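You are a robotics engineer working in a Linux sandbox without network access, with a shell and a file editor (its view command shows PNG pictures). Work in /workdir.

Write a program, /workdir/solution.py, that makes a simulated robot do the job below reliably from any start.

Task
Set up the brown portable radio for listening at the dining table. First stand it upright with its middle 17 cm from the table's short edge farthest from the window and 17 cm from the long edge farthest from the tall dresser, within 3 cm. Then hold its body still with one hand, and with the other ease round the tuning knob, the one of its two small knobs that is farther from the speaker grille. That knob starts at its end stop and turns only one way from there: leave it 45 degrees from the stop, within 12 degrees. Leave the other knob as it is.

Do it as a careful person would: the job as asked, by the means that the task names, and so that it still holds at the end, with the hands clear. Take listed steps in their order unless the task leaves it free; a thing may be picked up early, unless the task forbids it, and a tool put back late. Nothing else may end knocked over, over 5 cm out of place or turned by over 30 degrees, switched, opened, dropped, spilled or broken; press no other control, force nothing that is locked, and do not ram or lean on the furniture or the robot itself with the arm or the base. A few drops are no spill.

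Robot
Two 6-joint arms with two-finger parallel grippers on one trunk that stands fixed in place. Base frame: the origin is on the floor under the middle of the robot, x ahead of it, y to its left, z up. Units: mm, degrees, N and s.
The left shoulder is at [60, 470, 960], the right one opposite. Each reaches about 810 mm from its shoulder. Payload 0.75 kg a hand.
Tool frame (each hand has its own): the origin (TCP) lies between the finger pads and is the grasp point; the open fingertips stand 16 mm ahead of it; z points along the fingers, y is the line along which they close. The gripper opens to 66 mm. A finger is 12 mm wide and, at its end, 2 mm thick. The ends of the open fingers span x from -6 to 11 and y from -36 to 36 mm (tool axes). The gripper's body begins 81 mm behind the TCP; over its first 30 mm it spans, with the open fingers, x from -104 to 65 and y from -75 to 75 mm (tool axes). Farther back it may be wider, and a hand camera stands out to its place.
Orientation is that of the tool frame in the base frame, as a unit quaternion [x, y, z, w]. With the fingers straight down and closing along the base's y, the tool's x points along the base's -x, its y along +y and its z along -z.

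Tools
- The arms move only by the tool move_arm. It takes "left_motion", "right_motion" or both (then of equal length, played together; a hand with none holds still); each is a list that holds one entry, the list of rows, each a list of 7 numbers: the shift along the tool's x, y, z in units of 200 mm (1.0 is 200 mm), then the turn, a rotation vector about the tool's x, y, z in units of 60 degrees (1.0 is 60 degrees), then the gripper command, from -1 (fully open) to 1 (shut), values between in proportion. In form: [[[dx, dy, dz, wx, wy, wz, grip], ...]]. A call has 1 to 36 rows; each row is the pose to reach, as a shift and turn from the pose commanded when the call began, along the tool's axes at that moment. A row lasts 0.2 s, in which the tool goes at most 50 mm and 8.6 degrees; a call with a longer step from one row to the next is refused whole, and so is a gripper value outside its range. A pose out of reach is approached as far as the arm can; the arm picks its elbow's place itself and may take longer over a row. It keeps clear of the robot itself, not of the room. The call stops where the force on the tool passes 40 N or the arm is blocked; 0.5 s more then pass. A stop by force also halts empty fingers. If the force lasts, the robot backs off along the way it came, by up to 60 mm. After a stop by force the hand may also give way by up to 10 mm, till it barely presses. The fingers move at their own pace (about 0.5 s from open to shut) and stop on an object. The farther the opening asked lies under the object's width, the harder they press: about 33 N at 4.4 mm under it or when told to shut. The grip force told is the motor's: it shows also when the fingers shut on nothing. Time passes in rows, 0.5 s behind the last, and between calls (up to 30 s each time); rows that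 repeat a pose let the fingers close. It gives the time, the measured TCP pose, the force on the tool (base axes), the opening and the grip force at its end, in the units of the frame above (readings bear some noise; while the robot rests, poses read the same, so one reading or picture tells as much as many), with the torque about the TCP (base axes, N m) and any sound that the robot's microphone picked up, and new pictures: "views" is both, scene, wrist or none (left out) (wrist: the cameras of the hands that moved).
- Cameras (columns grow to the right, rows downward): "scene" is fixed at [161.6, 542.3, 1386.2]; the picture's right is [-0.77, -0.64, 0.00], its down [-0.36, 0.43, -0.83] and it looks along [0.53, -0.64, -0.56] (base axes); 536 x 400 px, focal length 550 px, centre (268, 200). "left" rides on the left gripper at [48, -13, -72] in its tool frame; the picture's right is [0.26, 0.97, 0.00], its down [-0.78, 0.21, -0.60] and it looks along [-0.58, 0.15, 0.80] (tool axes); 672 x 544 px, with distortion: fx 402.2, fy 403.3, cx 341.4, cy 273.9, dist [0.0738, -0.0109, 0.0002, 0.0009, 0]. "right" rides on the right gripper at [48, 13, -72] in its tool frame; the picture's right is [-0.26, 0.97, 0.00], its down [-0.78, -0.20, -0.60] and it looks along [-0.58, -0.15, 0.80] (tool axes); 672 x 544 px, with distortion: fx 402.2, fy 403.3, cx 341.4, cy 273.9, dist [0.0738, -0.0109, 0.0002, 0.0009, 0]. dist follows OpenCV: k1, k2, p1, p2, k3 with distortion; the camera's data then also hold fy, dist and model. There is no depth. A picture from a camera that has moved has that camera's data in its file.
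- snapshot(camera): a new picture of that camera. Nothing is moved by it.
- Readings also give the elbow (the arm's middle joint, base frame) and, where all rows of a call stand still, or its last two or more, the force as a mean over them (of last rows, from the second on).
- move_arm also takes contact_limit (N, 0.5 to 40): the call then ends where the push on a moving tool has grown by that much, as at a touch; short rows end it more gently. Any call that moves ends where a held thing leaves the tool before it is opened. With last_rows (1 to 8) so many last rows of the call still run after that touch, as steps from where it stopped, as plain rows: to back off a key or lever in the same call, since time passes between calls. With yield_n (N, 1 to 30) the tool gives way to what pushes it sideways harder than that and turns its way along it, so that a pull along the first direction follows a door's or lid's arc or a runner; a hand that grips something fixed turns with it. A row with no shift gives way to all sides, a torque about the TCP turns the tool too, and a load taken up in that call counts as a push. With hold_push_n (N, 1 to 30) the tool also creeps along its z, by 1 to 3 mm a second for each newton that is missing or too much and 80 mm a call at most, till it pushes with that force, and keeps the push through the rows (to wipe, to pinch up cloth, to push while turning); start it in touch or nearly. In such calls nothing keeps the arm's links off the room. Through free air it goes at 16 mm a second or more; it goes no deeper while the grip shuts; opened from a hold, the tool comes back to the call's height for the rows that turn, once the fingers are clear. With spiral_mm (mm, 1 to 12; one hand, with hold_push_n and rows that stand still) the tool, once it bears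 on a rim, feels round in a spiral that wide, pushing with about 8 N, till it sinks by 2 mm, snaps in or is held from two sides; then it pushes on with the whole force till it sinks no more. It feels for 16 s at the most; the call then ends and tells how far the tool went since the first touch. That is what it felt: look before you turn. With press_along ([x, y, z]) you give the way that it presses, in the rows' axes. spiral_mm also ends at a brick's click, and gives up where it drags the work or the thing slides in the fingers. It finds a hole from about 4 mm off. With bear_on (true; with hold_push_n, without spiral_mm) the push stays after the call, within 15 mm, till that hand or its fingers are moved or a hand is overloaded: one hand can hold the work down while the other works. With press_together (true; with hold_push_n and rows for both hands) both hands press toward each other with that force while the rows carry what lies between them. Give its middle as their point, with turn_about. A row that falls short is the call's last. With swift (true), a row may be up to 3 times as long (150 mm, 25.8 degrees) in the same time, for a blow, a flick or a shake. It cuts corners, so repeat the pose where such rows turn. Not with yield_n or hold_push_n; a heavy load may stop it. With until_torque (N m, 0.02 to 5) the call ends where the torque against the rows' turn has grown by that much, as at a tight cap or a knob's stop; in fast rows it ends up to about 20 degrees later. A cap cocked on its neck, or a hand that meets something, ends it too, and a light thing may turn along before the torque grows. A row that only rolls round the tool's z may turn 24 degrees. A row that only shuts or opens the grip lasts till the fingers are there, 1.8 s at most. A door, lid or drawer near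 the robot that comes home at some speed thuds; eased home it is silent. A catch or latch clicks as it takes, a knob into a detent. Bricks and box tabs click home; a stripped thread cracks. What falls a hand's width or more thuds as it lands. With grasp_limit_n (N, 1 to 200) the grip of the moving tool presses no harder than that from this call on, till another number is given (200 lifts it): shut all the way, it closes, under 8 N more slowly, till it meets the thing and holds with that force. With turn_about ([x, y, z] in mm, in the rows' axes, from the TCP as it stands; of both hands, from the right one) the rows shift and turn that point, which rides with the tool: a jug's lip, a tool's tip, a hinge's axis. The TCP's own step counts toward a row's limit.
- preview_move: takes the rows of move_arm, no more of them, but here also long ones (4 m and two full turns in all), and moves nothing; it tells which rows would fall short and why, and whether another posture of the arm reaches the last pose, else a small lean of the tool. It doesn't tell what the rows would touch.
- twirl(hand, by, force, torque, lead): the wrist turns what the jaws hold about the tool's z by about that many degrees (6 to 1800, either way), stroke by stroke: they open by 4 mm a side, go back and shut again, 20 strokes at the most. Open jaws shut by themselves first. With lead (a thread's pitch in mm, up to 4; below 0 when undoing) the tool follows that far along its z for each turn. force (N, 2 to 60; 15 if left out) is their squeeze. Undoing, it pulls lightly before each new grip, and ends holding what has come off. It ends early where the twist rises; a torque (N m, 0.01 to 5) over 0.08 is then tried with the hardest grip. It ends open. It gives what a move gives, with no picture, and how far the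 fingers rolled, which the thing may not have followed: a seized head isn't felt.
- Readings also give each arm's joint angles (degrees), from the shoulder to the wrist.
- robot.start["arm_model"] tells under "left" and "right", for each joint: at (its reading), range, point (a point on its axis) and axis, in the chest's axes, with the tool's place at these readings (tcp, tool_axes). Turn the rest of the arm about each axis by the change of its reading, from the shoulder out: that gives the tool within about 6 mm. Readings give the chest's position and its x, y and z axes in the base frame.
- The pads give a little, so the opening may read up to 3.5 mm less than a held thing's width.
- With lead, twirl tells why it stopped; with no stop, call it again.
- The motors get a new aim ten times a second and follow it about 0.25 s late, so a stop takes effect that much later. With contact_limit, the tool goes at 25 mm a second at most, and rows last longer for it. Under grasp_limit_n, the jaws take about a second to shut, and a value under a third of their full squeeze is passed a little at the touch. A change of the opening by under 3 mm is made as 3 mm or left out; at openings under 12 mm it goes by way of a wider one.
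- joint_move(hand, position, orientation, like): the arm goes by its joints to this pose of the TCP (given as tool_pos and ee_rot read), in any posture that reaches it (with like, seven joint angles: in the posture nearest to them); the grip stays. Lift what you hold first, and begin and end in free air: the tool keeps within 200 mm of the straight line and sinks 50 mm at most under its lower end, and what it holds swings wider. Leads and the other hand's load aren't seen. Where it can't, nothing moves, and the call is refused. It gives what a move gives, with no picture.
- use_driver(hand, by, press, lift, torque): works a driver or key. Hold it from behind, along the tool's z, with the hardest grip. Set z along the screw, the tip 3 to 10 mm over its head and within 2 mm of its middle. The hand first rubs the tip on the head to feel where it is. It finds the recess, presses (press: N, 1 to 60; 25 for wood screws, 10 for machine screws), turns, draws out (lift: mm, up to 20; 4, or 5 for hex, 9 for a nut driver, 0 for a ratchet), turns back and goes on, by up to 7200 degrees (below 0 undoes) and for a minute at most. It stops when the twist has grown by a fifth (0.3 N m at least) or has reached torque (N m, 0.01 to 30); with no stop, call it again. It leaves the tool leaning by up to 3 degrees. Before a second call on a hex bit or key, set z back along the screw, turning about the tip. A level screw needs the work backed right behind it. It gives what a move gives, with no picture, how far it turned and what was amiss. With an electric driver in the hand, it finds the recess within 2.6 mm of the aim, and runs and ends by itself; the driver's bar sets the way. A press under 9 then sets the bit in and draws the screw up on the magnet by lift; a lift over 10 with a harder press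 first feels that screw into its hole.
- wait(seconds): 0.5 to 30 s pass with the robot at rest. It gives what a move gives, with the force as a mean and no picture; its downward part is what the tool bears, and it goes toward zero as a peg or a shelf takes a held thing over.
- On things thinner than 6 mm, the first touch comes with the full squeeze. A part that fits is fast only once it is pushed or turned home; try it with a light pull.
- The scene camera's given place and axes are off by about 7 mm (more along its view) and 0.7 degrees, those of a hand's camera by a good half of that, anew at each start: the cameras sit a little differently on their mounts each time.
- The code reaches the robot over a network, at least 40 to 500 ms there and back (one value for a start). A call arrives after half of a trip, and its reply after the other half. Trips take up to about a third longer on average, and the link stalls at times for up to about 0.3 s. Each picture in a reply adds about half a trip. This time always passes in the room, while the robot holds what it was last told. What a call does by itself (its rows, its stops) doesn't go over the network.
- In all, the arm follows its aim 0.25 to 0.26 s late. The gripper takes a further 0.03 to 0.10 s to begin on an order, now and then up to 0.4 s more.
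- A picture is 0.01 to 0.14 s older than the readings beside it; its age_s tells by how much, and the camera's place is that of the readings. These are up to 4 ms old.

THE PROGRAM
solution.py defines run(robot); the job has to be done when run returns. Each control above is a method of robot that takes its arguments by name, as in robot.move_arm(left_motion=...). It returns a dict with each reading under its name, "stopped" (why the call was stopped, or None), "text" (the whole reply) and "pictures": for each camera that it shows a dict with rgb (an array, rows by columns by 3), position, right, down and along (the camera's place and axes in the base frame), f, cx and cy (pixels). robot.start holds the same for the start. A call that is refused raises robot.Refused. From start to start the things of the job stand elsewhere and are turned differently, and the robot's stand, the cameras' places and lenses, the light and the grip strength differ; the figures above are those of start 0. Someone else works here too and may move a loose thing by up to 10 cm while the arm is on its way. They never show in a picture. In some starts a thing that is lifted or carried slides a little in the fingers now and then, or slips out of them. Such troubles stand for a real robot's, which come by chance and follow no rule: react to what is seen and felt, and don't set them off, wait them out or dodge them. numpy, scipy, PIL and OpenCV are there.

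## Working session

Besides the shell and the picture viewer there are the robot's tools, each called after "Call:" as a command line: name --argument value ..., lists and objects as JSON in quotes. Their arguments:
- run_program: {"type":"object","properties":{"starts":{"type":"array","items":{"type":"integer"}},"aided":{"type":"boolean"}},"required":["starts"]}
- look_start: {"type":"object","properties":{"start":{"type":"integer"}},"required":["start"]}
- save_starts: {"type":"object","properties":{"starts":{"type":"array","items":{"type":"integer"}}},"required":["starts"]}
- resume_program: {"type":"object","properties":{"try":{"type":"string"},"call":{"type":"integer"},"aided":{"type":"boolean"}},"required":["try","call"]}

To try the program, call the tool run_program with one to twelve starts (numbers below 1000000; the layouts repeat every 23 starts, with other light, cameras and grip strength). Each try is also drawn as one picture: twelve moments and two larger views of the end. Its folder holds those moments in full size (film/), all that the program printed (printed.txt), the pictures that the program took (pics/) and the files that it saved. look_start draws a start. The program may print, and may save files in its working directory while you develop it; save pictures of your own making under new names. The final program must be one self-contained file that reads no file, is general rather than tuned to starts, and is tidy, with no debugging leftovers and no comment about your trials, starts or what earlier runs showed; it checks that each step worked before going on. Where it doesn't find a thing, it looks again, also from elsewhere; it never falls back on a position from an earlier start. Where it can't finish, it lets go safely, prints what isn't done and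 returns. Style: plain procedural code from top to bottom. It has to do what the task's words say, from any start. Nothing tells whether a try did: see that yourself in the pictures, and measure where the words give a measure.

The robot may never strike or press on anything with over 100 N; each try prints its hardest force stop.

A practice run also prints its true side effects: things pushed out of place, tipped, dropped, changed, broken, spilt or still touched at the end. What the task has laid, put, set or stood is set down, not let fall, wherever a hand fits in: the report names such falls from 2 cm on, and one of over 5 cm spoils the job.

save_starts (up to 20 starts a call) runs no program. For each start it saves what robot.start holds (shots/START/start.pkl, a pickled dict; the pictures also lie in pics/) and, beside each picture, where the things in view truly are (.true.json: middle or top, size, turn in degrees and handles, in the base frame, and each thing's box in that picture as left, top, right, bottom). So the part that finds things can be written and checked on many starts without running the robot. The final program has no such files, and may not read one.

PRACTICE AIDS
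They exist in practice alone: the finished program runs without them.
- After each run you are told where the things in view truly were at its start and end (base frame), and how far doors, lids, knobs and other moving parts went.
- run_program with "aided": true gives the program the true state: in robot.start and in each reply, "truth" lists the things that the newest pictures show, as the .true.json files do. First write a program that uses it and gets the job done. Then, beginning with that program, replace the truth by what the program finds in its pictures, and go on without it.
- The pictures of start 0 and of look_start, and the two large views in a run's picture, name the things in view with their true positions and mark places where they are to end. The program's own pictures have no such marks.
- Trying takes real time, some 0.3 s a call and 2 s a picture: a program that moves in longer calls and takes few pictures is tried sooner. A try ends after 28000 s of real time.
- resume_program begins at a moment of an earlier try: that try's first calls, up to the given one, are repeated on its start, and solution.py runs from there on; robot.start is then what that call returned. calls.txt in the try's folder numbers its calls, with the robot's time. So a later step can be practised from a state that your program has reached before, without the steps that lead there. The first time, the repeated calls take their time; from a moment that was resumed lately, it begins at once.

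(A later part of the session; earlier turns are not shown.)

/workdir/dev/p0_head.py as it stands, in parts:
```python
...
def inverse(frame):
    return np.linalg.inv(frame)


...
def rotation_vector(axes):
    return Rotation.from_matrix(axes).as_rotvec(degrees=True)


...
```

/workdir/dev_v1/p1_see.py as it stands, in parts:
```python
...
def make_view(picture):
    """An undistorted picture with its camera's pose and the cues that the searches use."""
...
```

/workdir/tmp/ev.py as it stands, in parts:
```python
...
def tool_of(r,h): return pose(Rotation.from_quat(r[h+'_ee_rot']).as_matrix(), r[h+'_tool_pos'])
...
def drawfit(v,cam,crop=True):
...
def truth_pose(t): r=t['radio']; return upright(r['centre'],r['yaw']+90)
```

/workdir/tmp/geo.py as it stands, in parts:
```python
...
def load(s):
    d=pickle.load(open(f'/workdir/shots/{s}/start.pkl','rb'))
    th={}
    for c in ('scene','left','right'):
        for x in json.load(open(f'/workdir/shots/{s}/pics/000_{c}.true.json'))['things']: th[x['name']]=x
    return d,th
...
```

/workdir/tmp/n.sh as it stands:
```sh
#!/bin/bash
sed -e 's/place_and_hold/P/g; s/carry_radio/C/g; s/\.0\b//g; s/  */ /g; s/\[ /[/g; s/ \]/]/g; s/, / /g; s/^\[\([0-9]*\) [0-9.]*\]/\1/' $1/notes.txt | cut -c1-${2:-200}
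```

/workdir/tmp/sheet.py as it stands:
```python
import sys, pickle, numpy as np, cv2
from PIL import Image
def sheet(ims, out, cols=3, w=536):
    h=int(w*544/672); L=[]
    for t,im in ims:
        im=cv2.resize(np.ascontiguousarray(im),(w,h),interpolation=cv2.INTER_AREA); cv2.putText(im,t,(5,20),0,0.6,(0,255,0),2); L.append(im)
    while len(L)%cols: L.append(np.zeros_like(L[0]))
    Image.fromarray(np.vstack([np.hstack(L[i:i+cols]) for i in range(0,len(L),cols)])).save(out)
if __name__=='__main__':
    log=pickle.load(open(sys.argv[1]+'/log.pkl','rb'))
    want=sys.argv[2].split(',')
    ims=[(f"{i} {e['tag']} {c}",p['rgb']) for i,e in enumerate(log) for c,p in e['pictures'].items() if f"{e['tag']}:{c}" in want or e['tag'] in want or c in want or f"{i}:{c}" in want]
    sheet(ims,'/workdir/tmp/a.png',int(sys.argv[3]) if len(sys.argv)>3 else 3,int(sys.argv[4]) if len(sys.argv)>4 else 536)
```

```bash
cd /workdir && tmp/n.sh runs/014_start11 175 | awk '$1<=52' | grep -v 'look_round'
```

```text
0 truth [581 -3 856] 0.00 0 760.00 [581 -3 944] [0 0]
1 truth [581 -3 856] 0.00 0 760.00 [581 -3 944] [0 0]
1 mount left 1 0.95 [-2. 0.9 1.8]
2 truth [581 -3 856] 0.00 0 760.00 [581 -3 944] [0 0]
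2 mount right 1 0.99 [4. -2. -6.4]
3 run l n=7 [270. 127. 1105.] err [-1.3 0.5 4.6] 1.1 tau [3.3 2.3] F8 lead [0. 1.2 -0.6] gap 66 q [59 9 70 0 101 58] 
3 run r n=7 [265. -143. 1106.] err [-0.3 -1.6 5.5] 1.1 tau [3.4 2.4] F8 lead [0.2 1.1 -0.5] gap 66 q [58 6 74 0 100 58] 
5 truth [581 -3 856] 0.00 0 760.00 [581 -3 944] [0]
6 truth [581 -3 856] 0.00 0 760.00 [581 -3 944] [0]
6 mount left 2 1.00 [-2.1 0.8 2.1]
7 truth [581 -3 856] 0.00 0 760.00 [581 -3 944] [0]
7 mount right 2 0.97 [3.4 -1.9 -6.5]
7 search scene sure 123 0.96 0.96 seen off [586.4 3.5 751.2] [-0.6 0.4 -0.4]
7 search left sure 95 0.83 0.82 seen off [579.9 64.9 720.2] [4.4 2.5 1.8]
7 search right sure 119 0.93 0.81 seen off [595.1 43.6 784.8] [0.6 -2.4 4.6]
7 survey [587.1 37.3] 0.30 goal [494.7 76.4] corner yaw -44.60 off [92.4 -39.1]
7 plan 57.55 left [55 15] [494.7 76.4] 37.50
7 looking [0. 35.]
8 reach l n=16 [429. 112. 1042.] err [-3. -3.4 -0.2] 1.5 tau [-2. 1.6] F18 lead [0.2 -0.7 -0.4] gap 66 q [52 20 71 -22 72 -48] 
9 truth [581 -3 856] 0.00 0 760.00 [581 -3 944] [0 0]
9 sight left sure 86 0.76 0.70 seen off [9.2 -25.6 -19.] [-1.7 4.6 2.1] [35.1 5.4]
10 reach l n=9 [550. 46. 992.] err [0.7 -0.3 -2.] 0.8 tau [-3.7 0.4] F28 lead [0.1 -0.3 0.1] gap 34 q [48 49 42 -34 51 -34] 
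11 reach l n=3 [552. 46. 973.] err [2.6 -0.5 3.3] 0.6 tau [-3.2 -2.] F8 lead [-0. 0.1 1.6] gap 34 q [48 50 45 -36 47 -30] 
12 reach l n=2 [551. 48. 965.] err [1.5 1.2 -4.] 0.4 tau [1.5 -0.9] F17 lead [-0.1 1.4 1.1] gap 34 q [48 50 47 -37 46 -28] 
13 reach l n=2 [549. 46. 969.] err [0.2 -0.6 -0.5] 0.5 tau [2.3 2.2] F12 lead [-0.1 1.7 0.7] gap 34 q [48 50 46 -36 47 -29] 
14 truth [581 -3 856] 0.00 0 760.00 [581 -3 944] [0 0]
14 watch right sure 109 0.85 0.78 seen off [-2.8 -1.6 2.8] [-0.6 -0.6 -0.2]
15 reach l n=7 [584. 32. 948.] err [-1.2 -2.9 2.4] 0.8 tau [-2.5 -1.2] F10 lead [0.2 1.1 3.1] gap 34 q [47 68 14 -29 57 -41] 
16 reach l n=2 [583. 31. 949.] err [-1.7 -4. 3.2] 0.7 tau [0.5 0.2] F6 lead [0.5 2.7 3.6] gap 35 q [47 69 13 -29 58 -41] 
17 reach l n=2 [587. 37. 929.] err [1.8 1.6 -16.9] 1 tau [5. 2.3] F15 lead [0.1 4.7 4.6] gap 34 q [46 69 16 -30 57 -40] 
18 set_opening<leave_handle l n=1 [588. 35. 948.] err [0. 0. 0.] 0 tau [1.7 0.6] F18 lead [0.1 3.5 4.8] gap 33 q [46 67 16 -30 56 -39] 
19 leave_handle l n=7 [543. 54. 980.] err [-0.9 4.7 -1.5] 0.6 tau [4.1 -1.1] F31 lead [-0.2 2.4 1.2] gap 34 q [48 46 52 -39 45 -26] 
20 leave_handle l n=4 [511. 53. 1022.] err [-2.4 3.9 -19.5] 2.1 tau [5.2 2.8] F10 lead [-0.2 2.4 0.3] gap 34 q [51 40 54 -37 52 -29] 
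22 truth [583 -3 856] 1.00 0 760.00 [583 -3 944] [0]
23 truth [583 -3 856] 1.00 0 760.00 [583 -3 944] [0]
24 truth [583 -3 856] 1.00 0 760.00 [583 -3 944] [0]
24 search scene sure 120 0.94 0.94 seen off [589.5 4.1 750.7] [-0.6 0.6 0.9]
24 search left sure 88 0.82 0.81 seen off [591.3 35.4 759.4] [-0.3 0.3 0.8]
24 search right sure 105 0.93 0.90 seen off [579.4 23.5 770.5] [-1.8 -1.9 0.1]
24 survey [586.7 21.] 0.79 goal [493.7 62.9] corner yaw -43.90 off [93.1 -41.9]
24 plan 67.62 left [50 25] [493.7 62.9] 47.50
24 looking [0. 35.]
25 reach l n=16 [424. 102. 1052.] err [-7.4 4.3 9.9] 1.4 tau [-2.6 1.4] F19 lead [0.1 -1.2 -1.2] gap 66 q [52 20 70 -21 74 -46] 
26 truth [583 -3 856] 1.00 0 760.00 [583 -3 944] [0 0]
26 sight left sure 83 0.72 0.72 seen off [-0.9 -17.3 -7.9] [-0.8 3. 3.3] [24. 4.5]
27 reach l n=9 [553. 36. 994.] err [0.5 -1.8 -2.3] 0.8 tau [-2.3 1.3] F23 lead [0.1 -0.5 -0.1] gap 34 q [45 42 53 -22 41 -41] 
28 reach l n=3 [553. 39. 967.] err [0.2 1.4 -3.8] 0.4 tau [-2.8 -2.1] F8 lead [0.1 -0.3 0.8] gap 34 q [45 42 58 -25 37 -37] 
29 reach l n=2 [554. 37. 969.] err [1. -0.6 -1.9] 0 tau [-1.5 -0.6] F3 lead [0. 0. 0.2] gap 34 q [45 43 57 -25 37 -37] 
30 truth [583 -3 856] 1.00 0 760.00 [583 -3 944] [0 0]
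30 watch right sure 104 0.92 0.83 seen off [5.3 4.3 -5.2] [0.2 0.4 0.6]
31 reach l n=7 [585. 19. 945.] err [0.3 -0.5 -1.3] 0.3 tau [-2.1 1.3] F31 lead [0.2 -0.2 0.1] gap 34 q [44 54 40 -22 41 -42] 
32 truth [583 -3 856] 1.00 0 760.00 [583 -3 944] [0 0]
32 watch right sure 94 0.83 0.75 seen off [8.7 7.1 -8.4] [0.4 1. 0.9]
33 set_opening<leave_handle l n=1 [585. 19. 945.] err [0. 0. 0.] 0 tau [-2.2 1.3] F32 lead [0.2 -0.1 0.2] gap 34 q [44 54 40 -21 41 -42] 
34 leave_handle l n=7 [545. 42. 983.] err [-1.1 0.6 1.8] 0.4 tau [3.6 -1.6] F28 lead [-0.3 2.1 0.7] gap 34 q [45 40 60 -25 37 -37] 
35 leave_handle l n=4 [517. 41. 1040.] err [0.8 -0.4 -0.8] 0.6 tau [5. 2.7] F9 lead [-0.1 2.3 0.1] gap 34 q [48 34 60 -26 44 -36] 
37 truth [583 -3 856] 1.00 0 760.00 [583 -3 944] [0]
38 truth [583 -3 856] 1.00 0 760.00 [583 -3 944] [0]
39 truth [583 -3 856] 1.00 0 760.00 [583 -3 944] [0]
39 search scene sure 120 0.94 0.94 seen off [589. 3.7 751.] [-0.6 0.5 0.8]
39 search left sure 89 0.81 0.86 seen off [587.5 18.2 756.9] [0.9 0.4 2.3]
39 search right sure 101 0.94 0.89 seen off [582.6 25.8 759.9] [0.5 0.2 1.]
39 survey [586.4 15.9] 1.00 goal [492.3 55.9] corner yaw -44.84 off [94. -40.]
39 plan 67.59 left [60 20] [492.3 55.9] 37.50
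39 looking [0. 35.]
40 reach l n=16 [424. 95. 1042.] err [-5.6 3. 0.4] 1.3 tau [-2.3 1.5] F20 lead [0.4 -0.6 -0.] gap 66 q [55 24 64 -25 78 -48] 
41 truth [583 -3 856] 1.00 0 760.00 [583 -3 944] [0 0]
41 sight left sure 93 0.82 0.78 seen off [-0.7 -1.6 -1.2] [-1.6 1.3 2.] [1.8 2.9]
42 reach l n=9 [548. 29. 987.] err [1.2 0.4 -3.7] 0.3 tau [-3. 1.] F19 lead [0.2 -0.3 -0.1] gap 34 q [49 39 64 -50 36 -17] 
43 reach l n=3 [547. 29. 967.] err [0.4 0.7 1.5] 0.2 tau [-2.5 -1.8] F6 lead [-0.2 -0.5 0.5] gap 34 q [49 40 66 -55 35 -12] 
44 truth [583 -3 856] 1.00 0 760.00 [583 -3 944] [0 0]
44 watch right sure 98 0.91 0.86 seen off [1.2 0.8 -1.2] [0.1 0.1 0.2]
45 reach l n=8 [583. 13. 945.] err [-0.5 -1.2 -0.5] 0.5 tau [-2.7 1.3] F26 lead [0.2 -0.5 -0.3] gap 34 q [48 50 52 -48 36 -20] 
46 truth [583 -3 856] 1.00 0 760.00 [583 -3 944] [0 0]
46 watch right sure 100 0.92 0.83 seen off [3. 2. -3.1] [0.2 0.4 0.4]
47 set_opening<C l n=1 [585. 13. 947.] err [0. 0. 0.] 0 tau [-2.1 1.4] F24 lead [0.1 -0.4 0.3] gap 11 q [48 50 51 -48 36 -20] 
48 hoist l n=2 [584. 12. 947.] err [-1.3 -0.2 -4.5] 0.6 tau [3. 4.] F25 lead [0.2 1.8 0.2] gap 11 q [48 51 50 -47 37 -21] 
49 hoist l n=2 [584. 12. 946.] err [-2.6 1.5 -10.8] 0.9 tau [8.2 5.4] F20 lead [0.3 3.3 -1.3] gap 11 q [48 51 50 -46 37 -22] 
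50 hoist l n=3 [589. 11. 963.] err [2.3 1.3 0.4] 0.4 tau [6.6 4.9] F21 lead [0.1 3.2 -0.4] gap 11 q [47 51 46 -44 39 -25] 
51 hoist l n=2 [590. 11. 967.] err [1.9 2. 0.8] 0.2 tau [7.7 5.4] F22 lead [-0.2 3.3 -0.3] gap 11 q [47 51 46 -44 39 -26] 
52 truth [591 -5 877] 1.00 1 779.00 [589 -4 965] [0 0]
52 watch right sure 92 0.88 0.78 seen off [10.7 5.4 -4.5] [-0. -1.2 0.1]
```

```bash
cd /workdir && tmp/n.sh runs/014_start12 175 | awk '$1<=45' | grep -v 'look_round'
```

```text
0 truth [537 -1 856] 0.00 0 760.00 [537 -1 944] [0 0]
1 truth [537 -1 856] 0.00 0 760.00 [537 -1 944] [0 0]
1 mount left 1 0.95 [3.9 -1.8 -4.7]
2 truth [537 -1 856] 0.00 0 760.00 [537 -1 944] [0 0]
2 mount right 1 1.00 [3.3 3.2 -2.]
3 run l n=5 [292. 684. 1105.] err [-1.8 -0.8 4.9] 1.2 tau [3.3 2.8] F9 lead [0.1 1. -0.6] gap 66 q [-42 -7 90 0 98 -42] 
3 run r n=5 [300. -209. 1106.] err [-2.6 -1.5 5.6] 1.2 tau [3.3 2.7] F9 lead [-0.1 0.8 -0.7] gap 66 q [47 0 82 0 98 47] 
5 truth [537 -1 856] 0.00 0 760.00 [537 -1 944] []
6 truth [537 -1 856] 0.00 0 760.00 [537 -1 944] [0]
6 mount left 2 0.97 [4.4 -1. -4.4]
7 truth [537 -1 856] 0.00 0 760.00 [537 -1 944] [0]
7 mount right 2 0.99 [3.8 2.5 -1.7]
7 search scene UNSURE 22 0.17 0.17 seen off [534.5 -303.9 758.2] [0.1 0.1 -1.]
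7 search left sure 109 0.85 0.86 seen off [531.1 -12.1 763.7] [0.5 -0.1 -1.9]
7 search right sure 116 0.91 0.88 seen off [516.2 -1.6 738.7] [1.6 4.8 -1.9]
7 survey [523.7 -6.9] -1.91 goal [437.9 -71.7] corner yaw -46.85 off [85.7 64.8]
7 plan 36.93 left [30 35] [437.9 -71.7] 15.00
7 looking [0. 35.]
8 reach l n=15 [376. 67. 1025.] err [-4.2 -3.1 -15.4] 1.9 tau [-2.1 2.] F21 lead [0.5 0.2 -1.5] gap 66 q [58 21 70 -18 73 -34] 
9 truth [537 -1 856] 0.00 0 760.00 [537 -1 944] [0 0]
9 sight left sure 98 0.90 0.78 seen off [4.8 8.3 -4.3] [0.8 0.6 0.1] [8.7 1.]
10 reach l n=8 [504. 21. 1006.] err [-0.3 2.3 3.1] 0.5 tau [-2.6 1.6] F22 lead [0.5 -0.2 -1.6] gap 34 q [42 33 62 14 43 -66] 
11 reach l n=3 [504. 21. 970.] err [-0.7 2.4 -8.1] 1.2 tau [-2.5 -2.2] F8 lead [0.3 0.2 0.2] gap 34 q [42 34 66 15 39 -68] 
12 reach l n=2 [508. 15. 983.] err [3.8 -3. 5.2] 1.1 tau [2.4 0.9] F5 lead [0.2 2.4 -0.4] gap 34 q [42 34 65 16 38 -69] 
13 reach l n=2 [506. 19. 973.] err [1.1 0.8 -5.3] 0.2 tau [4.2 -0.4] F19 lead [0.1 2.7 -0.1] gap 34 q [42 34 66 15 38 -68] 
14 reach l n=2 [503. 19. 974.] err [-1.1 0.6 -3.9] 0.5 tau [4.5 2.8] F9 lead [0.2 2.9 -0.7] gap 34 q [42 34 66 15 39 -68] 
15 truth [537 -1 856] 0.00 0 760.00 [537 -1 944] [0 0]
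15 watch right sure 114 0.89 0.84 seen off [0.8 0.4 -1.2] [-0. 0.2 0.2]
16 reach l n=7 [519. -10. 945.] err [-2.5 -2.2 -2.1] 0.4 tau [-2.1 2.2] F28 lead [0.1 0.4 -0.6] gap 34 q [43 43 56 14 40 -66] 
17 reach l n=2 [522. -8. 946.] err [-0. 0.5 -1.8] 0.5 tau [3.7 1.1] F10 lead [0.4 3.1 0.2] gap 34 q [43 43 56 14 40 -67] 
18 truth [537 -1 856] 0.00 0 760.00 [537 -1 944] [0 0]
18 watch right sure 116 0.91 0.82 seen off [0.9 0.5 -1.3] [-0.1 0.2 0.1]
19 set_opening<C l n=1 [523. -8. 946.] err [0. 0. 0.] 0 tau [2.4 -1.2] F21 lead [0.4 3.2 0.2] gap 12 q [43 43 56 14 40 -67] 
20 hoist l n=2 [521. -8. 946.] err [-2.1 0.9 -4.] 0.4 tau [8.2 0.9] F31 lead [0.4 4.6 -0.7] gap 12 q [43 43 56 14 40 -67] 
21 hoist l n=2 [521. -6. 948.] err [-2.4 2.7 -8.4] 1.2 tau [7.2 5.1] F19 lead [0.3 4.2 -1.8] gap 12 q [42 43 55 14 42 -66] 
22 hoist l n=3 [526. -11. 985.] err [2.1 -2.2 23.] 2.4 tau [-0.4 -1.3] F11 lead [0. 0. 0.] gap 0 q [43 42 52 14 42 -66] stopped in row 5 (left hand): the held thing left the t
23 truth [540 -13 856] -3.00 0 760.00 [540 -13 944] [0 0]
24 set_opening<leave_handle l n=1 [526. -11. 985.] err [0. 0. 0.] 0 tau [0.2 0.6] F5 lead [0. -0.1 -0.2] gap 34 q [43 42 52 14 43 -66] 
25 leave_handle l n=7 [503. 26. 1045.] err [0.3 3.6 18.7] 1.7 tau [3.9 -1.4] F26 lead [0. 1.5 0.2] gap 34 q [41 29 63 15 43 -68] 
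26 leave_handle l n=3 [475. 26. 1088.] err [2. 3.6 2.] 0.9 tau [4.2 2.3] F8 lead [-0.1 0.9 -1.4] gap 34 q [44 25 61 11 49 -62] 
28 truth [540 -13 856] -3.00 0 760.00 [540 -13 944] [0]
29 truth [540 -13 856] -3.00 0 760.00 [540 -13 944] [0]
30 truth [540 -13 856] -3.00 0 760.00 [540 -13 944] [0]
30 search scene UNSURE 56 0.44 0.51 seen off [538.1 -28.8 750.5] [0.1 0.5 -3.8]
30 search left sure 113 0.88 0.88 seen off [529.1 -18.8 761.7] [0. -0.1 -4.6]
30 search right sure 114 0.89 0.80 seen off [529.6 -12.8 763.2] [0.5 0.1 -4.5]
30 survey [529.3 -15.8] -4.53 goal [440.9 -70.2] corner yaw -46.72 off [88.4 54.3]
30 plan 41.62 left [35 35] [440.9 -70.2] 20.00
30 looking [0. 35.]
31 reach l n=15 [382. 66. 1056.] err [-6.7 -1.6 16.6] 2.1 tau [-2.4 1.7] F21 lead [0.5 -1.3 -1.2] gap 66 q [58 20 67 -18 73 -39] 
32 truth [540 -13 856] -3.00 0 760.00 [540 -13 944] [0 0]
32 sight left sure 95 0.90 0.79 seen off [4. 8.1 -8.3] [0.7 0.9 -0.3] [11.4 1.2]
33 reach l n=8 [510. 11. 999.] err [1.4 0.7 -1.7] 0.5 tau [-2.3 1.7] F22 lead [0.2 -0.9 -0.6] gap 34 q [42 34 62 15 39 -72] 
34 reach l n=3 [509. 9. 979.] err [0.4 -1. 2.9] 0.3 tau [-2.6 -2.3] F9 lead [-0. -1. 0.5] gap 34 q [42 35 66 17 34 -74] 
35 truth [540 -13 856] -3.00 0 760.00 [540 -13 944] [0 0]
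35 watch right sure 114 0.89 0.83 seen off [0.1 0. -0.7] [-0.3 -0.1 0.]
36 reach l n=8 [528. -18. 949.] err [0.9 -1.5 1.7] 0.7 tau [-2. 2.2] F28 lead [0. -1. -0.6] gap 34 q [43 44 55 15 35 -72] 
37 truth [540 -13 856] -3.00 0 760.00 [540 -13 944] [0 0]
37 watch right sure 114 0.89 0.82 seen off [-0.2 -0.2 -0.1] [-0.2 -0.3 -0.]
38 set_opening<C l n=1 [528. -19. 947.] err [0. 0. 0.] 0 tau [-2.3 1.1] F20 lead [-0. -0.7 -0.5] gap 11 q [43 44 55 16 35 -72] 
39 hoist l n=2 [526. -19. 947.] err [-2. 0.7 -4.3] 0.6 tau [3.2 2.9] F13 lead [0. 1.3 -1.] gap 11 q [43 44 55 16 36 -72] 
40 hoist l n=2 [527. -19. 952.] err [-2.2 1.1 -5.1] 0.9 tau [5.4 3.8] F14 lead [0.1 2.6 -1.5] gap 12 q [43 44 54 15 37 -71] 
41 hoist l n=2 [529. -21. 969.] err [-0.3 -0.5 5.4] 0.3 tau [8.3 6.] F23 lead [0.2 2.9 -1.1] gap 12 q [43 44 52 15 39 -71] 
42 hoist l n=2 [531. -21. 969.] err [1.3 -0.9 3.] 0.8 tau [6.8 0.9] F26 lead [0.2 2.3 -1.1] gap 12 q [43 44 52 14 38 -71] 
43 truth [554 -24 867] -4.00 3 765.00 [555 -20 955] [0 0]
43 watch right sure 112 0.93 0.87 seen off [10.8 -7.5 -11.3] [-1.9 0.2 -1.2]
44 hoist l n=5 [518. -34. 967.] err [2. 1.3 1.2] 0.3 tau [7. 2.1] F18 lead [-0.1 2.5 -0.6] gap 12 q [46 44 52 5 38 -58] 
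45 hoist l n=5 [501. -49. 968.] err [0.1 0.2 1.8] 0.4 tau [7.3 3.7] F13 lead [-0.1 2.4 -0.3] gap 12 q [50 44 52 -6 38 -43] 
```

```bash
cd /workdir && tmp/n.sh runs/014_start1 200 | awk '$1>=15 && $1<=95' | grep -v 'look_round\|search' | sed -e 's/ q \[[^]]*\]//' | cut -c1-160
```

```text
15 truth [523 -64 856] 0.00 0 760.00 [523 -64 944] [0 0]
15 watch left sure 95 0.74 0.72 seen off [3.9 -1.9 -5.4] [1.2 0.1 0.2]
16 set_opening<C r n=1 [532. -54. 942.] err [0. 0. 0.] 0 tau [-0.9 0.2] F5 lead [-0. -0. -0.2] gap 9 
17 hoist r n=2 [532. -53. 942.] err [-1.2 -0.9 -3.9] 0.4 tau [4.9 4.1] F15 lead [-0.1 2.1 -0.6] gap 9 
18 hoist r n=2 [532. -52. 949.] err [-1.9 -0.8 -2.5] 0.7 tau [7.1 5.4] F19 lead [-0.1 2.8 -0.8] gap 9 
19 hoist r n=2 [535. -48. 961.] err [0.1 1.9 3.] 0.5 tau [5.8 5.2] F21 lead [-0.2 2.8 -0.1] gap 9 
20 hoist r n=2 [535. -48. 961.] err [-0.1 0.4 0.1] 0.6 tau [8. 1.6] F23 lead [-0.2 3.2 -0.1] gap 9 
21 truth [530 -57 876] 0.00 1 777.00 [531 -59 964] [0 0]
21 watch left sure 90 0.70 0.65 seen off [6.8 -1. -1.4] [0. -0.5 -0.1]
22 hoist r n=6 [530. -30. 963.] err [3.5 -3.8 1.6] 0.8 tau [5.6 3.3] F11 lead [0.2 2.8 -0.1] gap 9 
23 hoist r n=6 [517. -4. 961.] err [-0.2 -0. 0.1] 0.2 tau [7.2 2.9] F14 lead [0.1 3.4 0.] gap 9 
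24 hoist r n=5 [507. 16. 960.] err [-0.6 -0.9 -0.9] 0.4 tau [7.3 3.6] F13 lead [0. 3.2 -0.2] gap 24 
25 truth [505 5 866] 17.00 2 767.00 [502 5 954] [0 0]
25 watch left sure 95 0.74 0.66 seen off [5.9 -1.7 -2.4] [-0.7 -0.3 -0.7]
26 relax<set_down r n=2 [506. 17. 945.] err [-1.4 0.8 -15.6] 1.5 tau [-0.6 0.3] F5 lead [-0. 1.2 0.3] gap 9 
27 truth [506 5 858] 17.00 1 760.00 [505 7 946] [0 0]
28 set_opening<leave_handle r n=1 [507. 17. 948.] err [0. 0. 0.] 0 tau [0.7 1.9] F12 lead [0. 1.1 0.3] gap 34 
29 leave_handle r n=7 [463. 9. 981.] err [-0.4 1.3 -3.5] 0.7 tau [3.6 -1.1] F20 lead [-0. 2.3 0.6] gap 34 
30 leave_handle r n=4 [433. 8. 1045.] err [-0. -0.2 0.9] 0.6 tau [3.6 2.1] F7 lead [-0. 2.2 -0.3] gap 34 
32 truth [506 4 856] 17.00 0 760.00 [506 4 944] [0]
33 truth [506 4 856] 17.00 0 760.00 [506 4 944] [0]
34 truth [506 4 856] 17.00 0 760.00 [506 4 944] [0]
34 survey [516.1 12.3] 17.42 goal [462.4 82.9] corner yaw -46.31 off [53.7 -70.5]
34 plan 48.53 right [55 0] [462.4 82.9] 37.50
34 looking [0. 35.]
35 reach r n=18 [396. -105. 1036.] err [-5.6 2.5 -1.2] 1.4 tau [-1.8 1.] F11 lead [-0.3 -0.4 -0.2] gap 66 
36 truth [506 4 856] 17.00 0 760.00 [506 4 944] [0 0]
36 sight right sure 113 0.95 0.90 seen off [-8.1 4.4 -2.5] [-1.3 0.6 0.6] [8.8 1.5]
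37 reach r n=7 [479. 4. 993.] err [0.7 0.4 -2.2] 0.5 tau [-2.9 1.] F16 lead [0.1 -0.1 -0.1] gap 34 
38 reach r n=3 [479. 4. 972.] err [0.3 0.3 2.1] 0.4 tau [-2.7 -1.9] F6 lead [0.1 -0.2 0.6] gap 34 
39 truth [506 4 856] 17.00 0 760.00 [506 4 944] [0 0]
39 watch left sure 108 0.84 0.82 seen off [-0.2 0.6 0.1] [0.4 0. 0.2]
40 reach r n=8 [516. 14. 945.] err [1.9 -0.4 -0.2] 0.4 tau [-2.2 1.7] F20 lead [-0.3 0. 0.1] gap 34 
41 truth [506 4 856] 17.00 0 760.00 [506 4 944] [0 0]
41 watch left sure 93 0.73 0.67 seen off [0.8 -1.7 -1.8] [0.2 0.1 -0.4]
42 set_opening<C r n=1 [515. 14. 940.] err [0. 0. 0.] 0 tau [-0.8 1.7] F15 lead [-0.2 0.4 0.2] gap 8 
43 hoist r n=2 [515. 14. 940.] err [-0.9 -1. -3.9] 0.4 tau [4.4 3.6] F13 lead [-0.2 2.5 -0.3] gap 8 
44 hoist r n=2 [516. 15. 944.] err [-1.1 -2.3 -5.4] 0.5 tau [8.3 5.6] F19 lead [-0.1 3.3 -1.2] gap 8 
45 hoist r n=2 [518. 18. 956.] err [0.1 0.1 0.3] 0.1 tau [6.4 5.3] F20 lead [-0.1 2.9 -1.1] gap 8 
46 hoist r n=2 [518. 19. 958.] err [0.1 -0.2 -0.4] 0.3 tau [7.2 4.6] F16 lead [0. 3. -1.1] gap 8 
47 truth [511 10 875] 17.00 1 778.00 [513 10 963] [0 0]
47 watch left sure 97 0.76 0.64 seen off [8. -8.3 -6.4] [-0.6 0.4 -1.3]
48 hoist r n=5 [507. 36. 961.] err [2.1 -1.4 2.6] 0.9 tau [6.3 3.] F12 lead [0. 3. -0.6] gap 8 
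49 hoist r n=5 [493. 55. 961.] err [1.1 -0.6 2.3] 0.3 tau [7.1 3.5] F13 lead [0.1 3.2 -0.3] gap 8 
50 truth [488 46 877] 27.00 1 781.00 [488 46 965] [0 0]
50 watch left sure 88 0.69 0.64 seen off [7.1 -7.6 -6.8] [-0.3 1.1 -0.9]
51 hoist r n=5 [479. 74. 973.] err [2. 1.9 14.] 1.6 tau [-0.3 1.] F9 lead [0. 0. 0.] gap 0 stopped in row 7 (right hand): the held thing left the tool; the comm
52 truth [466 51 857] 31.00 3 759.00 [462 49 945] [0 0]
53 set_opening<leave_handle r n=1 [480. 73. 974.] err [0. 0. 0.] 0 tau [-0.1 -1.5] F11 lead [-0. -0. -0.] gap 34 
54 leave_handle r n=7 [439. 49. 1014.] err [-2.5 -0.2 5.2] 0.6 tau [4.2 -0.9] F21 lead [0. 1.4 0.2] gap 34 
55 leave_handle r n=3 [413. 47. 1064.] err [1. -2. -4.1] 0.5 tau [4.2 2.4] F8 lead [0.3 1.3 -0.6] gap 34 
57 truth [470 53 856] 31.00 0 760.00 [470 53 944] [0]
58 truth [470 53 856] 31.00 0 760.00 [470 53 944] [0]
59 truth [470 53 856] 31.00 0 760.00 [470 53 944] [0]
59 survey [478.6 61.3] 32.15 goal [461.1 81.8] corner yaw -45.03 off [17.6 -20.6]
59 plan 24.50 left [0 35] [461.1 81.8] 7.50
59 looking [3.9 35.]
60 reach l n=13 [311. 57. 1048.] err [-3.7 2.5 -0.6] 1.2 tau [-1.9 2.3] F24 lead [0.1 -1.4 -1.2] gap 66 
61 truth [470 53 856] 31.00 0 760.00 [470 53 944] [0 0]
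61 sight left sure 99 0.85 0.76 seen off [-9.8 2.6 0.4] [0.5 -0.7 0.1] [12.5 0.9]
62 reach l n=9 [464. 85. 1001.] err [-1.4 3.3 -7.5] 1.4 tau [-2.6 -2.4] F9 lead [-0. -1.1 0.] gap 34 
63 reach l n=2 [467. 83. 983.] err [1.5 0.6 0.1] 0.3 tau [-2.6 -2.6] F9 lead [-0.3 -0.9 0.5] gap 34 
64 truth [470 53 856] 31.00 0 760.00 [470 53 944] [0 0]
64 watch right sure 124 0.97 0.97 seen off [-0.4 0. 1.1] [-0.1 -0.2 -0.1]
65 reach l n=7 [482. 60. 952.] err [3. -0.2 3.9] 0.7 tau [-2.1 2.] F19 lead [-0.4 -0.9 -0.7] gap 34 
66 reach l n=2 [480. 60. 947.] err [0.6 -0.2 -1.] 0.4 tau [-1.3 -1.5] F6 lead [-0.5 -0.9 0.2] gap 34 
67 truth [470 53 856] 31.00 0 760.00 [470 53 944] [0 0]
67 watch right sure 125 0.98 0.93 seen off [0.1 0.1 0.7] [-0.2 -0.1 -0.2]
68 set_opening<C l n=1 [476. 58. 946.] err [0. 0. 0.] 0 tau [-2.8 -2.9] F10 lead [-0.1 -0.9 0.2] gap 12 
69 hoist l n=2 [476. 58. 946.] err [-1.3 1.1 -3.9] 0.4 tau [4.3 3.3] F11 lead [-0.2 1.2 -0.5] gap 12 
70 hoist l n=2 [476. 62. 948.] err [-2.6 5.8 -8.1] 1.6 tau [6.9 6.3] F22 lead [-0.3 2.1 -1.5] gap 12 
71 hoist l n=3 [481. 56. 964.] err [1.3 0.7 2.2] 0.3 tau [7. 5.4] F18 lead [-0.4 2.1 -1.1] gap 12 
72 hoist l n=2 [481. 55. 964.] err [0.8 0.8 -0.6] 0.4 tau [6. 3.8] F13 lead [-0.5 2.1 -1.2] gap 12 
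73 truth [476 49 874] 32.00 1 775.00 [475 51 962] [0 0]
73 watch right sure 126 0.98 0.94 seen off [1.5 -1.9 1.2] [-1.1 -1.2 0.4]
74 hoist l n=6 [477. 56. 965.] err [-0.8 -2. -0.2] 0.6 tau [8.2 5.3] F18 lead [-0.2 2.5 -1.3] gap 12 
75 hoist l n=5 [473. 63. 964.] err [-1. 0.3 -1.2] 0.4 tau [7.2 6.] F21 lead [-0.1 2.1 -1.4] gap 12 
76 truth [469 58 873] 19.00 1 775.00 [468 59 962] [0 0]
76 watch right sure 121 0.95 0.89 seen off [1. -1. 1.7] [-1.3 -1.3 0.2]
77 hoist l n=6 [471. 68. 966.] err [1.5 0.2 1.2] 0.4 tau [7.2 5.7] F19 lead [-0.2 2. -1.3] gap 12 
78 hoist l n=6 [466. 74. 966.] err [1.6 -0.2 1.3] 0.4 tau [7.1 4.] F14 lead [-0.3 1.9 -1.2] gap 12 
79 truth [462 68 876] 7.00 2 776.00 [461 71 964] [0 0]
79 watch right sure 119 0.93 0.92 seen off [2.5 1.2 0.1] [-1.3 -1.2 0.1]
80 hoist l n=2 [467. 76. 967.] err [3.2 0.7 4.5] 0.6 tau [5.9 1.7] F14 lead [-0.4 1.5 -0.5] gap 12 
81 hoist l n=2 [466. 79. 961.] err [0.5 2. -1.3] 0.4 tau [4.9 0.5] F15 lead [-0.3 1.4 -0.8] gap 12 
82 hoist l n=2 [467. 82. 958.] err [2. 1.7 0.9] 0.3 tau [4.5 0.7] F13 lead [-0.3 1.2 -0.5] gap 12 
83 hoist l n=2 [469. 84. 955.] err [2.3 1.4 0.5] 0.4 tau [3.8 0.4] F11 lead [-0.3 1.2 -0.4] gap 12 
84 hoist l n=2 [468. 86. 952.] err [1.1 1.2 1.4] 0.3 tau [3.8 0.6] F11 lead [-0.3 1.3 -0.2] gap 12 
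85 hoist l n=2 [470. 88. 949.] err [2.6 0.9 0.8] 0.5 tau [4.5 0.] F16 lead [-0.2 1.4 -0.1] gap 12 
86 hoist l n=2 [469. 85. 948.] err [0.5 -3.6 3.] 1.1 tau [3.4 -1.9] F22 lead [-0. 1.1 0.1] gap 12 
87 relax<set_down l n=2 [469. 85. 948.] err [0.1 -0.3 -0.2] 0.2 tau [0.3 1.1] F6 lead [0. -0.4 -0.3] gap 12 
88 truth [466 81 858] 8.00 1 759.00 [464 81 946] [0 0]
89 set_opening<leave_handle l n=1 [468. 84. 948.] err [0. 0. 0.] 0 tau [0.1 -0.3] F2 lead [0.2 -0.3 -0.3] gap 34 
90 leave_handle l n=7 [466. 120. 998.] err [2.3 3.2 1.6] 0.5 tau [4. -1.3] F21 lead [-0.5 1.4 0.4] gap 34 
91 leave_handle l n=4 [433. 118. 1057.] err [-0.4 1.5 0.9] 0.7 tau [3.9 3.1] F10 lead [-0.7 0.7 -1.8] gap 34 
93 truth [468 81 856] 7.00 0 760.00 [468 81 944] [0]
94 truth [468 81 856] 7.00 0 760.00 [468 81 944] [0]
95 truth [468 81 856] 7.00 0 760.00 [468 81 944] [0]
95 survey [474.3 90.] 7.29 goal [459.5 84.] corner yaw -45.05 off [14.8 6.]
95 looking [0. 35.]
```

```bash
cd /workdir && cat > tmp/t13.py <<'E'
import sys,glob,pickle
sys.path.insert(0,'tmp')
exec(open('tmp/ev.py').read())
np.set_printoptions(precision=1,suppress=True,linewidth=200)
for d in sorted(glob.glob('runs/014_*')+glob.glob('runs/013_*')):
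    L=pickle.load(open(d+'/log.pkl','rb'))
    rows={'left':[], 'right':[]}
    for e in L:
        if e.get('tag')=='sight' and e['fit']['sure'] and e['truth']['radio']['tilt']==0:
            h=list(e['pictures'])[0]
            T=truth_pose(e['truth'])@e['fit']['camera']@inverse(e['mount']); R=tool_of(e['r'],h)
            lean=rotation_vector(T[:3,:3]@R[:3,:3].T)
            rows[h].append((e['call'],lean,T[:3,3]-R[:3,3],(T[:3,3]-200*T[:3,2])-(R[:3,3]-200*R[:3,2])))
    print(d)
    for h in rows:
        for r in rows[h][:2]+rows[h][-1:]: print('  ',h[0],r[0],'lean',r[1],'tcp',r[2],'wrist',r[3])
E
python3 tmp/t13.py
```

```text
runs/013_start2
   l 61 lean [ 0.6 -3.2 -0.1] tcp [-5.6 -3.5  0.7] wrist [-16.1  -5.3  -3.3]
   l 100 lean [ 0.2 -2.7  0.3] tcp [-0.8 -3.6 -2.6] wrist [-9.8 -4.7 -5.7]
   l 100 lean [ 0.2 -2.7  0.3] tcp [-0.8 -3.6 -2.6] wrist [-9.8 -4.7 -5.7]
   r 9 lean [-0.5 -2.7  0. ] tcp [-5.9  1.2 -0.6] wrist [-14.3   2.7  -4.9]
   r 113 lean [ 0.1 -0.9 -0.1] tcp [-7.1  9.   0.4] wrist [-8.8  9.  -2.5]
   r 134 lean [-0.1  0.7  0.8] tcp [-6.8  9.   1. ] wrist [-4.8  6.9  3.3]
runs/013_start4
   l 9 lean [-4.   1.9  0.1] tcp [-7.9 11.7 -3. ] wrist [-2.  24.1 -1.3]
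   l 50 lean [-2.1  3.2  0.5] tcp [-5.1  4.4 -5.6] wrist [ 5.5 10.7 -1.6]
   l 50 lean [-2.1  3.2  0.5] tcp [-5.1  4.4 -5.6] wrist [ 5.5 10.7 -1.6]
runs/014_start0
   l 9 lean [ 0.  -0.5  0.4] tcp [ 0.1  4.5 -4.3] wrist [-1.4  3.8 -5.1]
   l 57 lean [ 0.8 -0.9  0.4] tcp [ 0.6  0.6 -5.8] wrist [-2.3 -2.5 -7. ]
   l 57 lean [ 0.8 -0.9  0.4] tcp [ 0.6  0.6 -5.8] wrist [-2.3 -2.5 -7. ]
   r 71 lean [-1.4 -1.3  2.6] tcp [-14.5  10.7  -6.2] wrist [-10.3   8.7  -5. ]
   r 73 lean [-2.1 -0.5  3.8] tcp [-12.1  12.4  -3.5] wrist [-3.8  8.3  0.5]
   r 89 lean [-2.4 -0.3  3.9] tcp [-12.2  13.7  -2.6] wrist [-3.1  9.3  2.6]
runs/014_start1
   l 61 lean [-1.4 -0.1 -0.4] tcp [-4.9  0.6 -4.4] wrist [-5.3  5.5 -4.4]
   l 97 lean [-2.4 -0.6 -0.4] tcp [-8.   6.8 -2.7] wrist [-9.7 15.1 -4.2]
   l 97 lean [-2.4 -0.6 -0.4] tcp [-8.   6.8 -2.7] wrist [-9.7 15.1 -4.2]
   r 9 lean [ 0.8  1.3 -0.7] tcp [-4.1 -6.1 -4.2] wrist [-0.2 -7.4 -2.1]
   r 36 lean [ 1.2  1.6 -0.8] tcp [-3.1 -7.  -4.3] wrist [ 1.2 -9.2 -2.5]
   r 36 lean [ 1.2  1.6 -0.8] tcp [-3.1 -7.  -4.3] wrist [ 1.2 -9.2 -2.5]
runs/014_start10
   l 9 lean [-3.2 -2.5 -1. ] tcp [-3.4  3.7  0.2] wrist [-10.9  15.3  -4.5]
   l 55 lean [-2.6  0.1 -1.3] tcp [-7.3 -3.1 -2.7] wrist [-7.   6.9 -2.5]
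   l 55 lean [-2.6  0.1 -1.3] tcp [-7.3 -3.1 -2.7] wrist [-7.   6.9 -2.5]
runs/014_start11
   l 9 lean [-2.7 -7.  -4.2] tcp [-29.7  -5.1  14.6] wrist [-50.1  10.5   1.7]
   l 26 lean [-3.2 -5.7 -4.8] tcp [-16.6  -8.8   7.2] wrist [-33.    9.2  -3.2]
   l 81 lean [-2.6 -4.2 -3. ] tcp [-11.4 -23.4   2.4] wrist [-25.5 -11.6  -1.8]
runs/014_start12
   l 9 lean [-1.4 -0.5  1.8] tcp [-2.6  3.7 -3.9] wrist [-4.8  5.7 -5.1]
   l 32 lean [-1.3 -0.7  1.9] tcp [-5.8  4.1 -1.8] wrist [-8.9  5.2 -3.5]
   l 69 lean [ 0.4 -0.1  2.6] tcp [-4.4 -4.  -2.6] wrist [-7.3 -6.8 -2.2]
   r 99 lean [-2.4 -0.8  5.8] tcp [-9.9 21.3 -0.1] wrist [-6.1  7.7 -0.4]
   r 99 lean [-2.4 -0.8  5.8] tcp [-9.9 21.3 -0.1] wrist [-6.1  7.7 -0.4]
runs/014_start15
   l 9 lean [-2.  -0.4 -0.1] tcp [-2.7  1.1 -3.9] wrist [-3.8  7.3 -5. ]
   l 152 lean [-1.3 -0.1  0.5] tcp [-2.5 -4.7 -5.5] wrist [-3.4 -0.7 -7. ]
   l 152 lean [-1.3 -0.1  0.5] tcp [-2.5 -4.7 -5.5] wrist [-3.4 -0.7 -7. ]
   r 47 lean [-0.3 -3.5  3.2] tcp [-3.8  4.5 -0.8] wrist [-16.    2.8  -3.9]
   r 92 lean [-1.  -3.7  3. ] tcp [-1.9 -2.5 -2.6] wrist [-11.5  -1.9  -5.1]
   r 185 lean [-1.7 -1.4  4. ] tcp [-8.3 12.3  4.6] wrist [-6.8  3.1  1.8]
runs/014_start17
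   l 9 lean [-1.2  0.3  1.7] tcp [-1.8  4.6 -4.1] wrist [-1.6  5.4 -4. ]
   l 48 lean [-0.4 -0.1  1.4] tcp [-4.9  1.9 -3. ] wrist [-4.8  1.5 -3. ]
   l 48 lean [-0.4 -0.1  1.4] tcp [-4.9  1.9 -3. ] wrist [-4.8  1.5 -3. ]
   r 61 lean [-0.4 -2.6 -1. ] tcp [-1.1 -6.2  0.8] wrist [-7.2 -3.1 -4.8]
   r 63 lean [-0.2 -2.4  0.1] tcp [ 1.3 -4.3  2.1] wrist [-2.5 -4.1 -3.3]
   r 77 lean [-0.3 -2.1 -0.5] tcp [-0.7 -3.8  4.1] wrist [-4.8 -2.3 -0.5]
runs/014_start6
   l 48 lean [-1.9 -1.9 -1. ] tcp [-2.1  2.9 -1.1] wrist [-7.8 10.3 -4. ]
   l 85 lean [-1.8 -1.7 -1. ] tcp [-2.  -2.6 -1.9] wrist [-7.5  4.3 -3.9]
   l 85 lean [-1.8 -1.7 -1. ] tcp [-2.  -2.6 -1.9] wrist [-7.5  4.3 -3.9]
   r 9 lean [-2.2 -3.6  1.1] tcp [-0.7  1.9 -4.9] wrist [-11.1   7.5  -7.3]
   r 101 lean [-1.3 -2.   3.3] tcp [-9.1 16.9 -3.7] wrist [-7.7 10.2 -7.4]
   r 117 lean [-2.   0.4  3.8] tcp [-8.7 18.2 -3.5] wrist [-3.2 10.   0.2]
```

```bash
cd /workdir && cat > tmp/hops.py <<'E'
import sys,re
for d in sys.argv[1:]:
    print('==',d)
    out=None; last=None
    for l in open(d+'/notes.txt'):
        l=re.sub(r'\s+',' ',l)
        c=int(l[1:].split()[0])
        if ' plan ' in l:
            if out: print(out)
            out='%3d '%c+l.split('plan')[1].strip()[:60]+' |'; last=None
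        elif out is not None:
            if 'look_round' in l: print(out); out=None
            elif ' truth ' in l and last in('hoist','relax'):
                m=re.search(r'truth \[.*?\] (\S+) (\S+) (\S+) \[.*?, .*?, (.*?)\]',l); out+=' %s(t%s z%d h%d)'%(last[0],m[2],float(m[3])-760,float(m[4])-944); last=None
            elif 'hoist' in l: last='hoist'
            elif 'relax' in l: last='relax'
            if out and 'stopped' in l: out+=' STOP:'+l.split('stopped')[1][:60]
E
python3 tmp/hops.py runs/014_*; tmp/n.sh runs/014_start15 200 | awk '$1>=92 && $1<=109' | grep -v 'look_round\|search' | cut -c1-170
```

```text
== runs/014_start0
  7 57.69 left [50 20] [476.4 111.1] 52.50 | h(t1 z18 h19) h(t1 z18 h21) h(t1 z17 h19) h(t2 z22 h26) r(t1 z-1 h2)
== runs/014_start1
  7 60.36 right [55 -5] [464.4 82.7] 40.00 | h(t1 z17 h20) h(t2 z7 h10) r(t1 z0 h2)
 34 48.53 right [55 0] [462.4 82.9] 37.50 | h(t1 z18 h19) h(t1 z21 h21) STOP: in row 7 (right hand): the held thing left the tool; the co h(t3 z-1 h1)
 59 24.50 left [ 0 35] [461.1 81.8] 7.50 | h(t1 z15 h18) h(t1 z15 h18) h(t2 z16 h20) r(t1 z-1 h2)
== runs/014_start10
  7 20.84 left [30 10] [472.2 81.6] 20.00 | h(t1 z17 h19) h(t1 z20 h21) h(t1 z19 h21) h(t1 z19 h20) r(t0 z0 h0)
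== runs/014_start11
  7 57.55 left [55 15] [494.7 76.4] 37.50 |
 24 67.62 left [50 25] [493.7 62.9] 47.50 |
 39 67.59 left [60 20] [492.3 55.9] 37.50 | h(t1 z19 h21) h(t1 z21 h24) h(t1 z20 h21) h(t1 z20 h22) r(t0 z0 h0)
== runs/014_start12
  7 36.93 left [30 35] [437.9 -71.7] 15.00 | STOP: in row 5 (left hand): the held thing left the tool; the com h(t0 z0 h0)
 30 41.62 left [35 35] [440.9 -70.2] 20.00 | h(t3 z5 h11) h(t2 z4 h9) h(t3 z3 h9) h(t2 z0 h5) r(t3 z-1 h5)
== runs/014_start15
  7 88.89 left [55 10] [517.6 -62.6] -20.00 | h(t1 z19 h20) h(t1 z18 h20) h(t1 z16 h19) r(t2 z-1 h1)
 45 25.54 right [ 0 35] [ 452.5 -146.7] 32.50 | h(t5 z9 h20) h(t5 z8 h20) h(t5 z7 h20) h(t6 z7 h21) r(t1 z0 h0)
 90 8.94 right [ 5 -5] [ 455.6 -147.4] 20.00 | STOP: in row 4 (right hand): the held thing left the tool; the co h(t0 z0 h0)
113 12.04 right [ 10 -10] [ 454.6 -147.9] 17.50 | h(t0 z20 h20) h(t0 z20 h20) h(t0 z20 h20) r(t0 z0 h0)
== runs/014_start17
  7 49.66 left [50 5] [525.5 136.5] 37.50 | h(t1 z21 h22) h(t1 z21 h23) h(t1 z19 h21) h(t1 z21 h23) r(t1 z0 h0)
== runs/014_start6
  7 74.14 right [50 35] [505. 69.1] -10.00 | h(t6 z10 h22) h(t5 z6 h17) h(t5 z5 h16) r(t9 z-2 h2)
 46 18.42 left [15 25] [444.8 9.8] 25.00 | h(t3 z12 h20) h(t4 z11 h19) h(t5 z12 h22) r(t3 z-1 h6)
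92 truth [448 -125 856] 33.00 0 760.00 [448 -125 944] [0 0]
92 sight right sure 112 0.88 0.84 seen off [8.1 11. 2.3] [1.5 -0.4 -0.8] [10. 1.7]
93 reach r n=9 [449. -130. 1015.] err [7.3 -2.1 0.8] 1 tau [-0.9 2.4] F30 lead [0.3 -0.3 0.] gap 34 q [43 34 48 -3 96 -76] 
94 reach r n=3 [443. -128. 993.] err [0.5 -0.3 3.6] 0.3 tau [3.7 -1.5] F31 lead [0.3 2.1 0.8] gap 34 q [44 33 54 -3 91 -76] 
95 truth [448 -125 856] 33.00 0 760.00 [448 -125 944] [0 0]
95 watch scene sure 121 0.95 0.93 seen off [0.5 -0. -0.2] [0.3 -0.1 0.3]
96 reach r n=8 [448. -128. 947.] err [0.2 0.7 1.1] 0.6 tau [-2.4 -2.2] F9 lead [-0.2 -0.4 0.8] gap 34 q [43 34 61 -3 83 -76] 
97 truth [448 -125 856] 33.00 0 760.00 [448 -125 944] [0 0]
97 watch scene sure 115 0.90 0.91 seen off [0. 0.1 0.1] [0.2 -0.2 0.1]
98 set_opening<C r n=1 [447. -129. 946.] err [0. 0. 0.] 0 tau [-4.7 0.5] F24 lead [-0.2 -0.3 0.7] gap 12 q [43 34 61 -3 83 -76] 
99 hoist r n=2 [445. -130. 946.] err [-2.1 -1.5 -4.2] 0.7 tau [3. 4.3] F23 lead [-0.1 1.7 0.] gap 12 q [43 34 61 -3 84 -76] 
100 hoist r n=2 [447. -130. 952.] err [-0.3 -1.3 -4.2] 0.3 tau [8.7 5.9] F21 lead [-0. 3.1 -0.8] gap 12 q [43 34 60 -3 85 -76] 
101 hoist r n=2 [450. -127. 970.] err [2.2 1.2 7.5] 1 tau [0.1 -0.6] F6 lead [0. 0. 0.] gap 0 q [43 34 57 -3 86 -76] stopped in row 4 (right hand): the held thing left th
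102 truth [449 -123 856] 32.00 0 760.00 [449 -123 944] [0 0]
103 set_opening<leave_handle r n=1 [450. -127. 970.] err [0. 0. 0.] 0 tau [0.4 -0.4] F5 lead [-0. 0. 0.] gap 34 q [43 34 57 -3 86 -76] 
104 leave_handle r n=8 [441. -126. 1029.] err [-1.5 0.3 0.7] 0.3 tau [-1.1 2.1] F29 lead [0.1 -0.7 -0.3] gap 34 q [44 34 46 -3 98 -76] 
105 leave_handle r n=4 [412. -127. 1088.] err [-0.5 -0.9 0.2] 0.3 tau [2.5 2.2] F16 lead [0.1 0.2 -1.6] gap 34 q [46 32 37 -3 108 -74] 
107 truth [449 -123 856] 32.00 0 760.00 [449 -123 944] [0 0]
108 truth [449 -123 856] 32.00 0 760.00 [449 -123 944] [0 0]
109 truth [449 -123 856] 32.00 0 760.00 [449 -123 944] [0 0]
109 no corner
```

```bash
cd /workdir && cat > tmp/fits.py <<'E'
import sys,glob,pickle
sys.path.insert(0,'tmp')
exec(open('tmp/ev.py').read())
d=sys.argv[1]; calls=[int(a) for a in sys.argv[2:]]
L=pickle.load(open(d+'/log.pkl','rb')); ims=[]
for e in L:
    if e['call'] in calls:
        c=list(e['pictures'])[0]; v=make_view(e['pictures'][c])
        im=drawfit(v,e['fit']['camera']) if 'fit' in e else e['pictures'][c]['rgb'][...,:3]
        s=min(640/im.shape[1],520/im.shape[0]); ims.append(cv2.resize(np.ascontiguousarray(im),None,fx=s,fy=s))
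n=min(3,len(ims)); S=np.zeros((520*((len(ims)+n-1)//n),640*n,3),np.uint8)
for i,im in enumerate(ims): S[(i//n)*520:(i//n)*520+im.shape[0],(i%n)*640:(i%n)*640+im.shape[1]]=im
Image.fromarray(S).save('tmp/a.png')
E
python3 tmp/fits.py runs/014_start11 7 9 26 32 41 81
```

```text
(no output)
```

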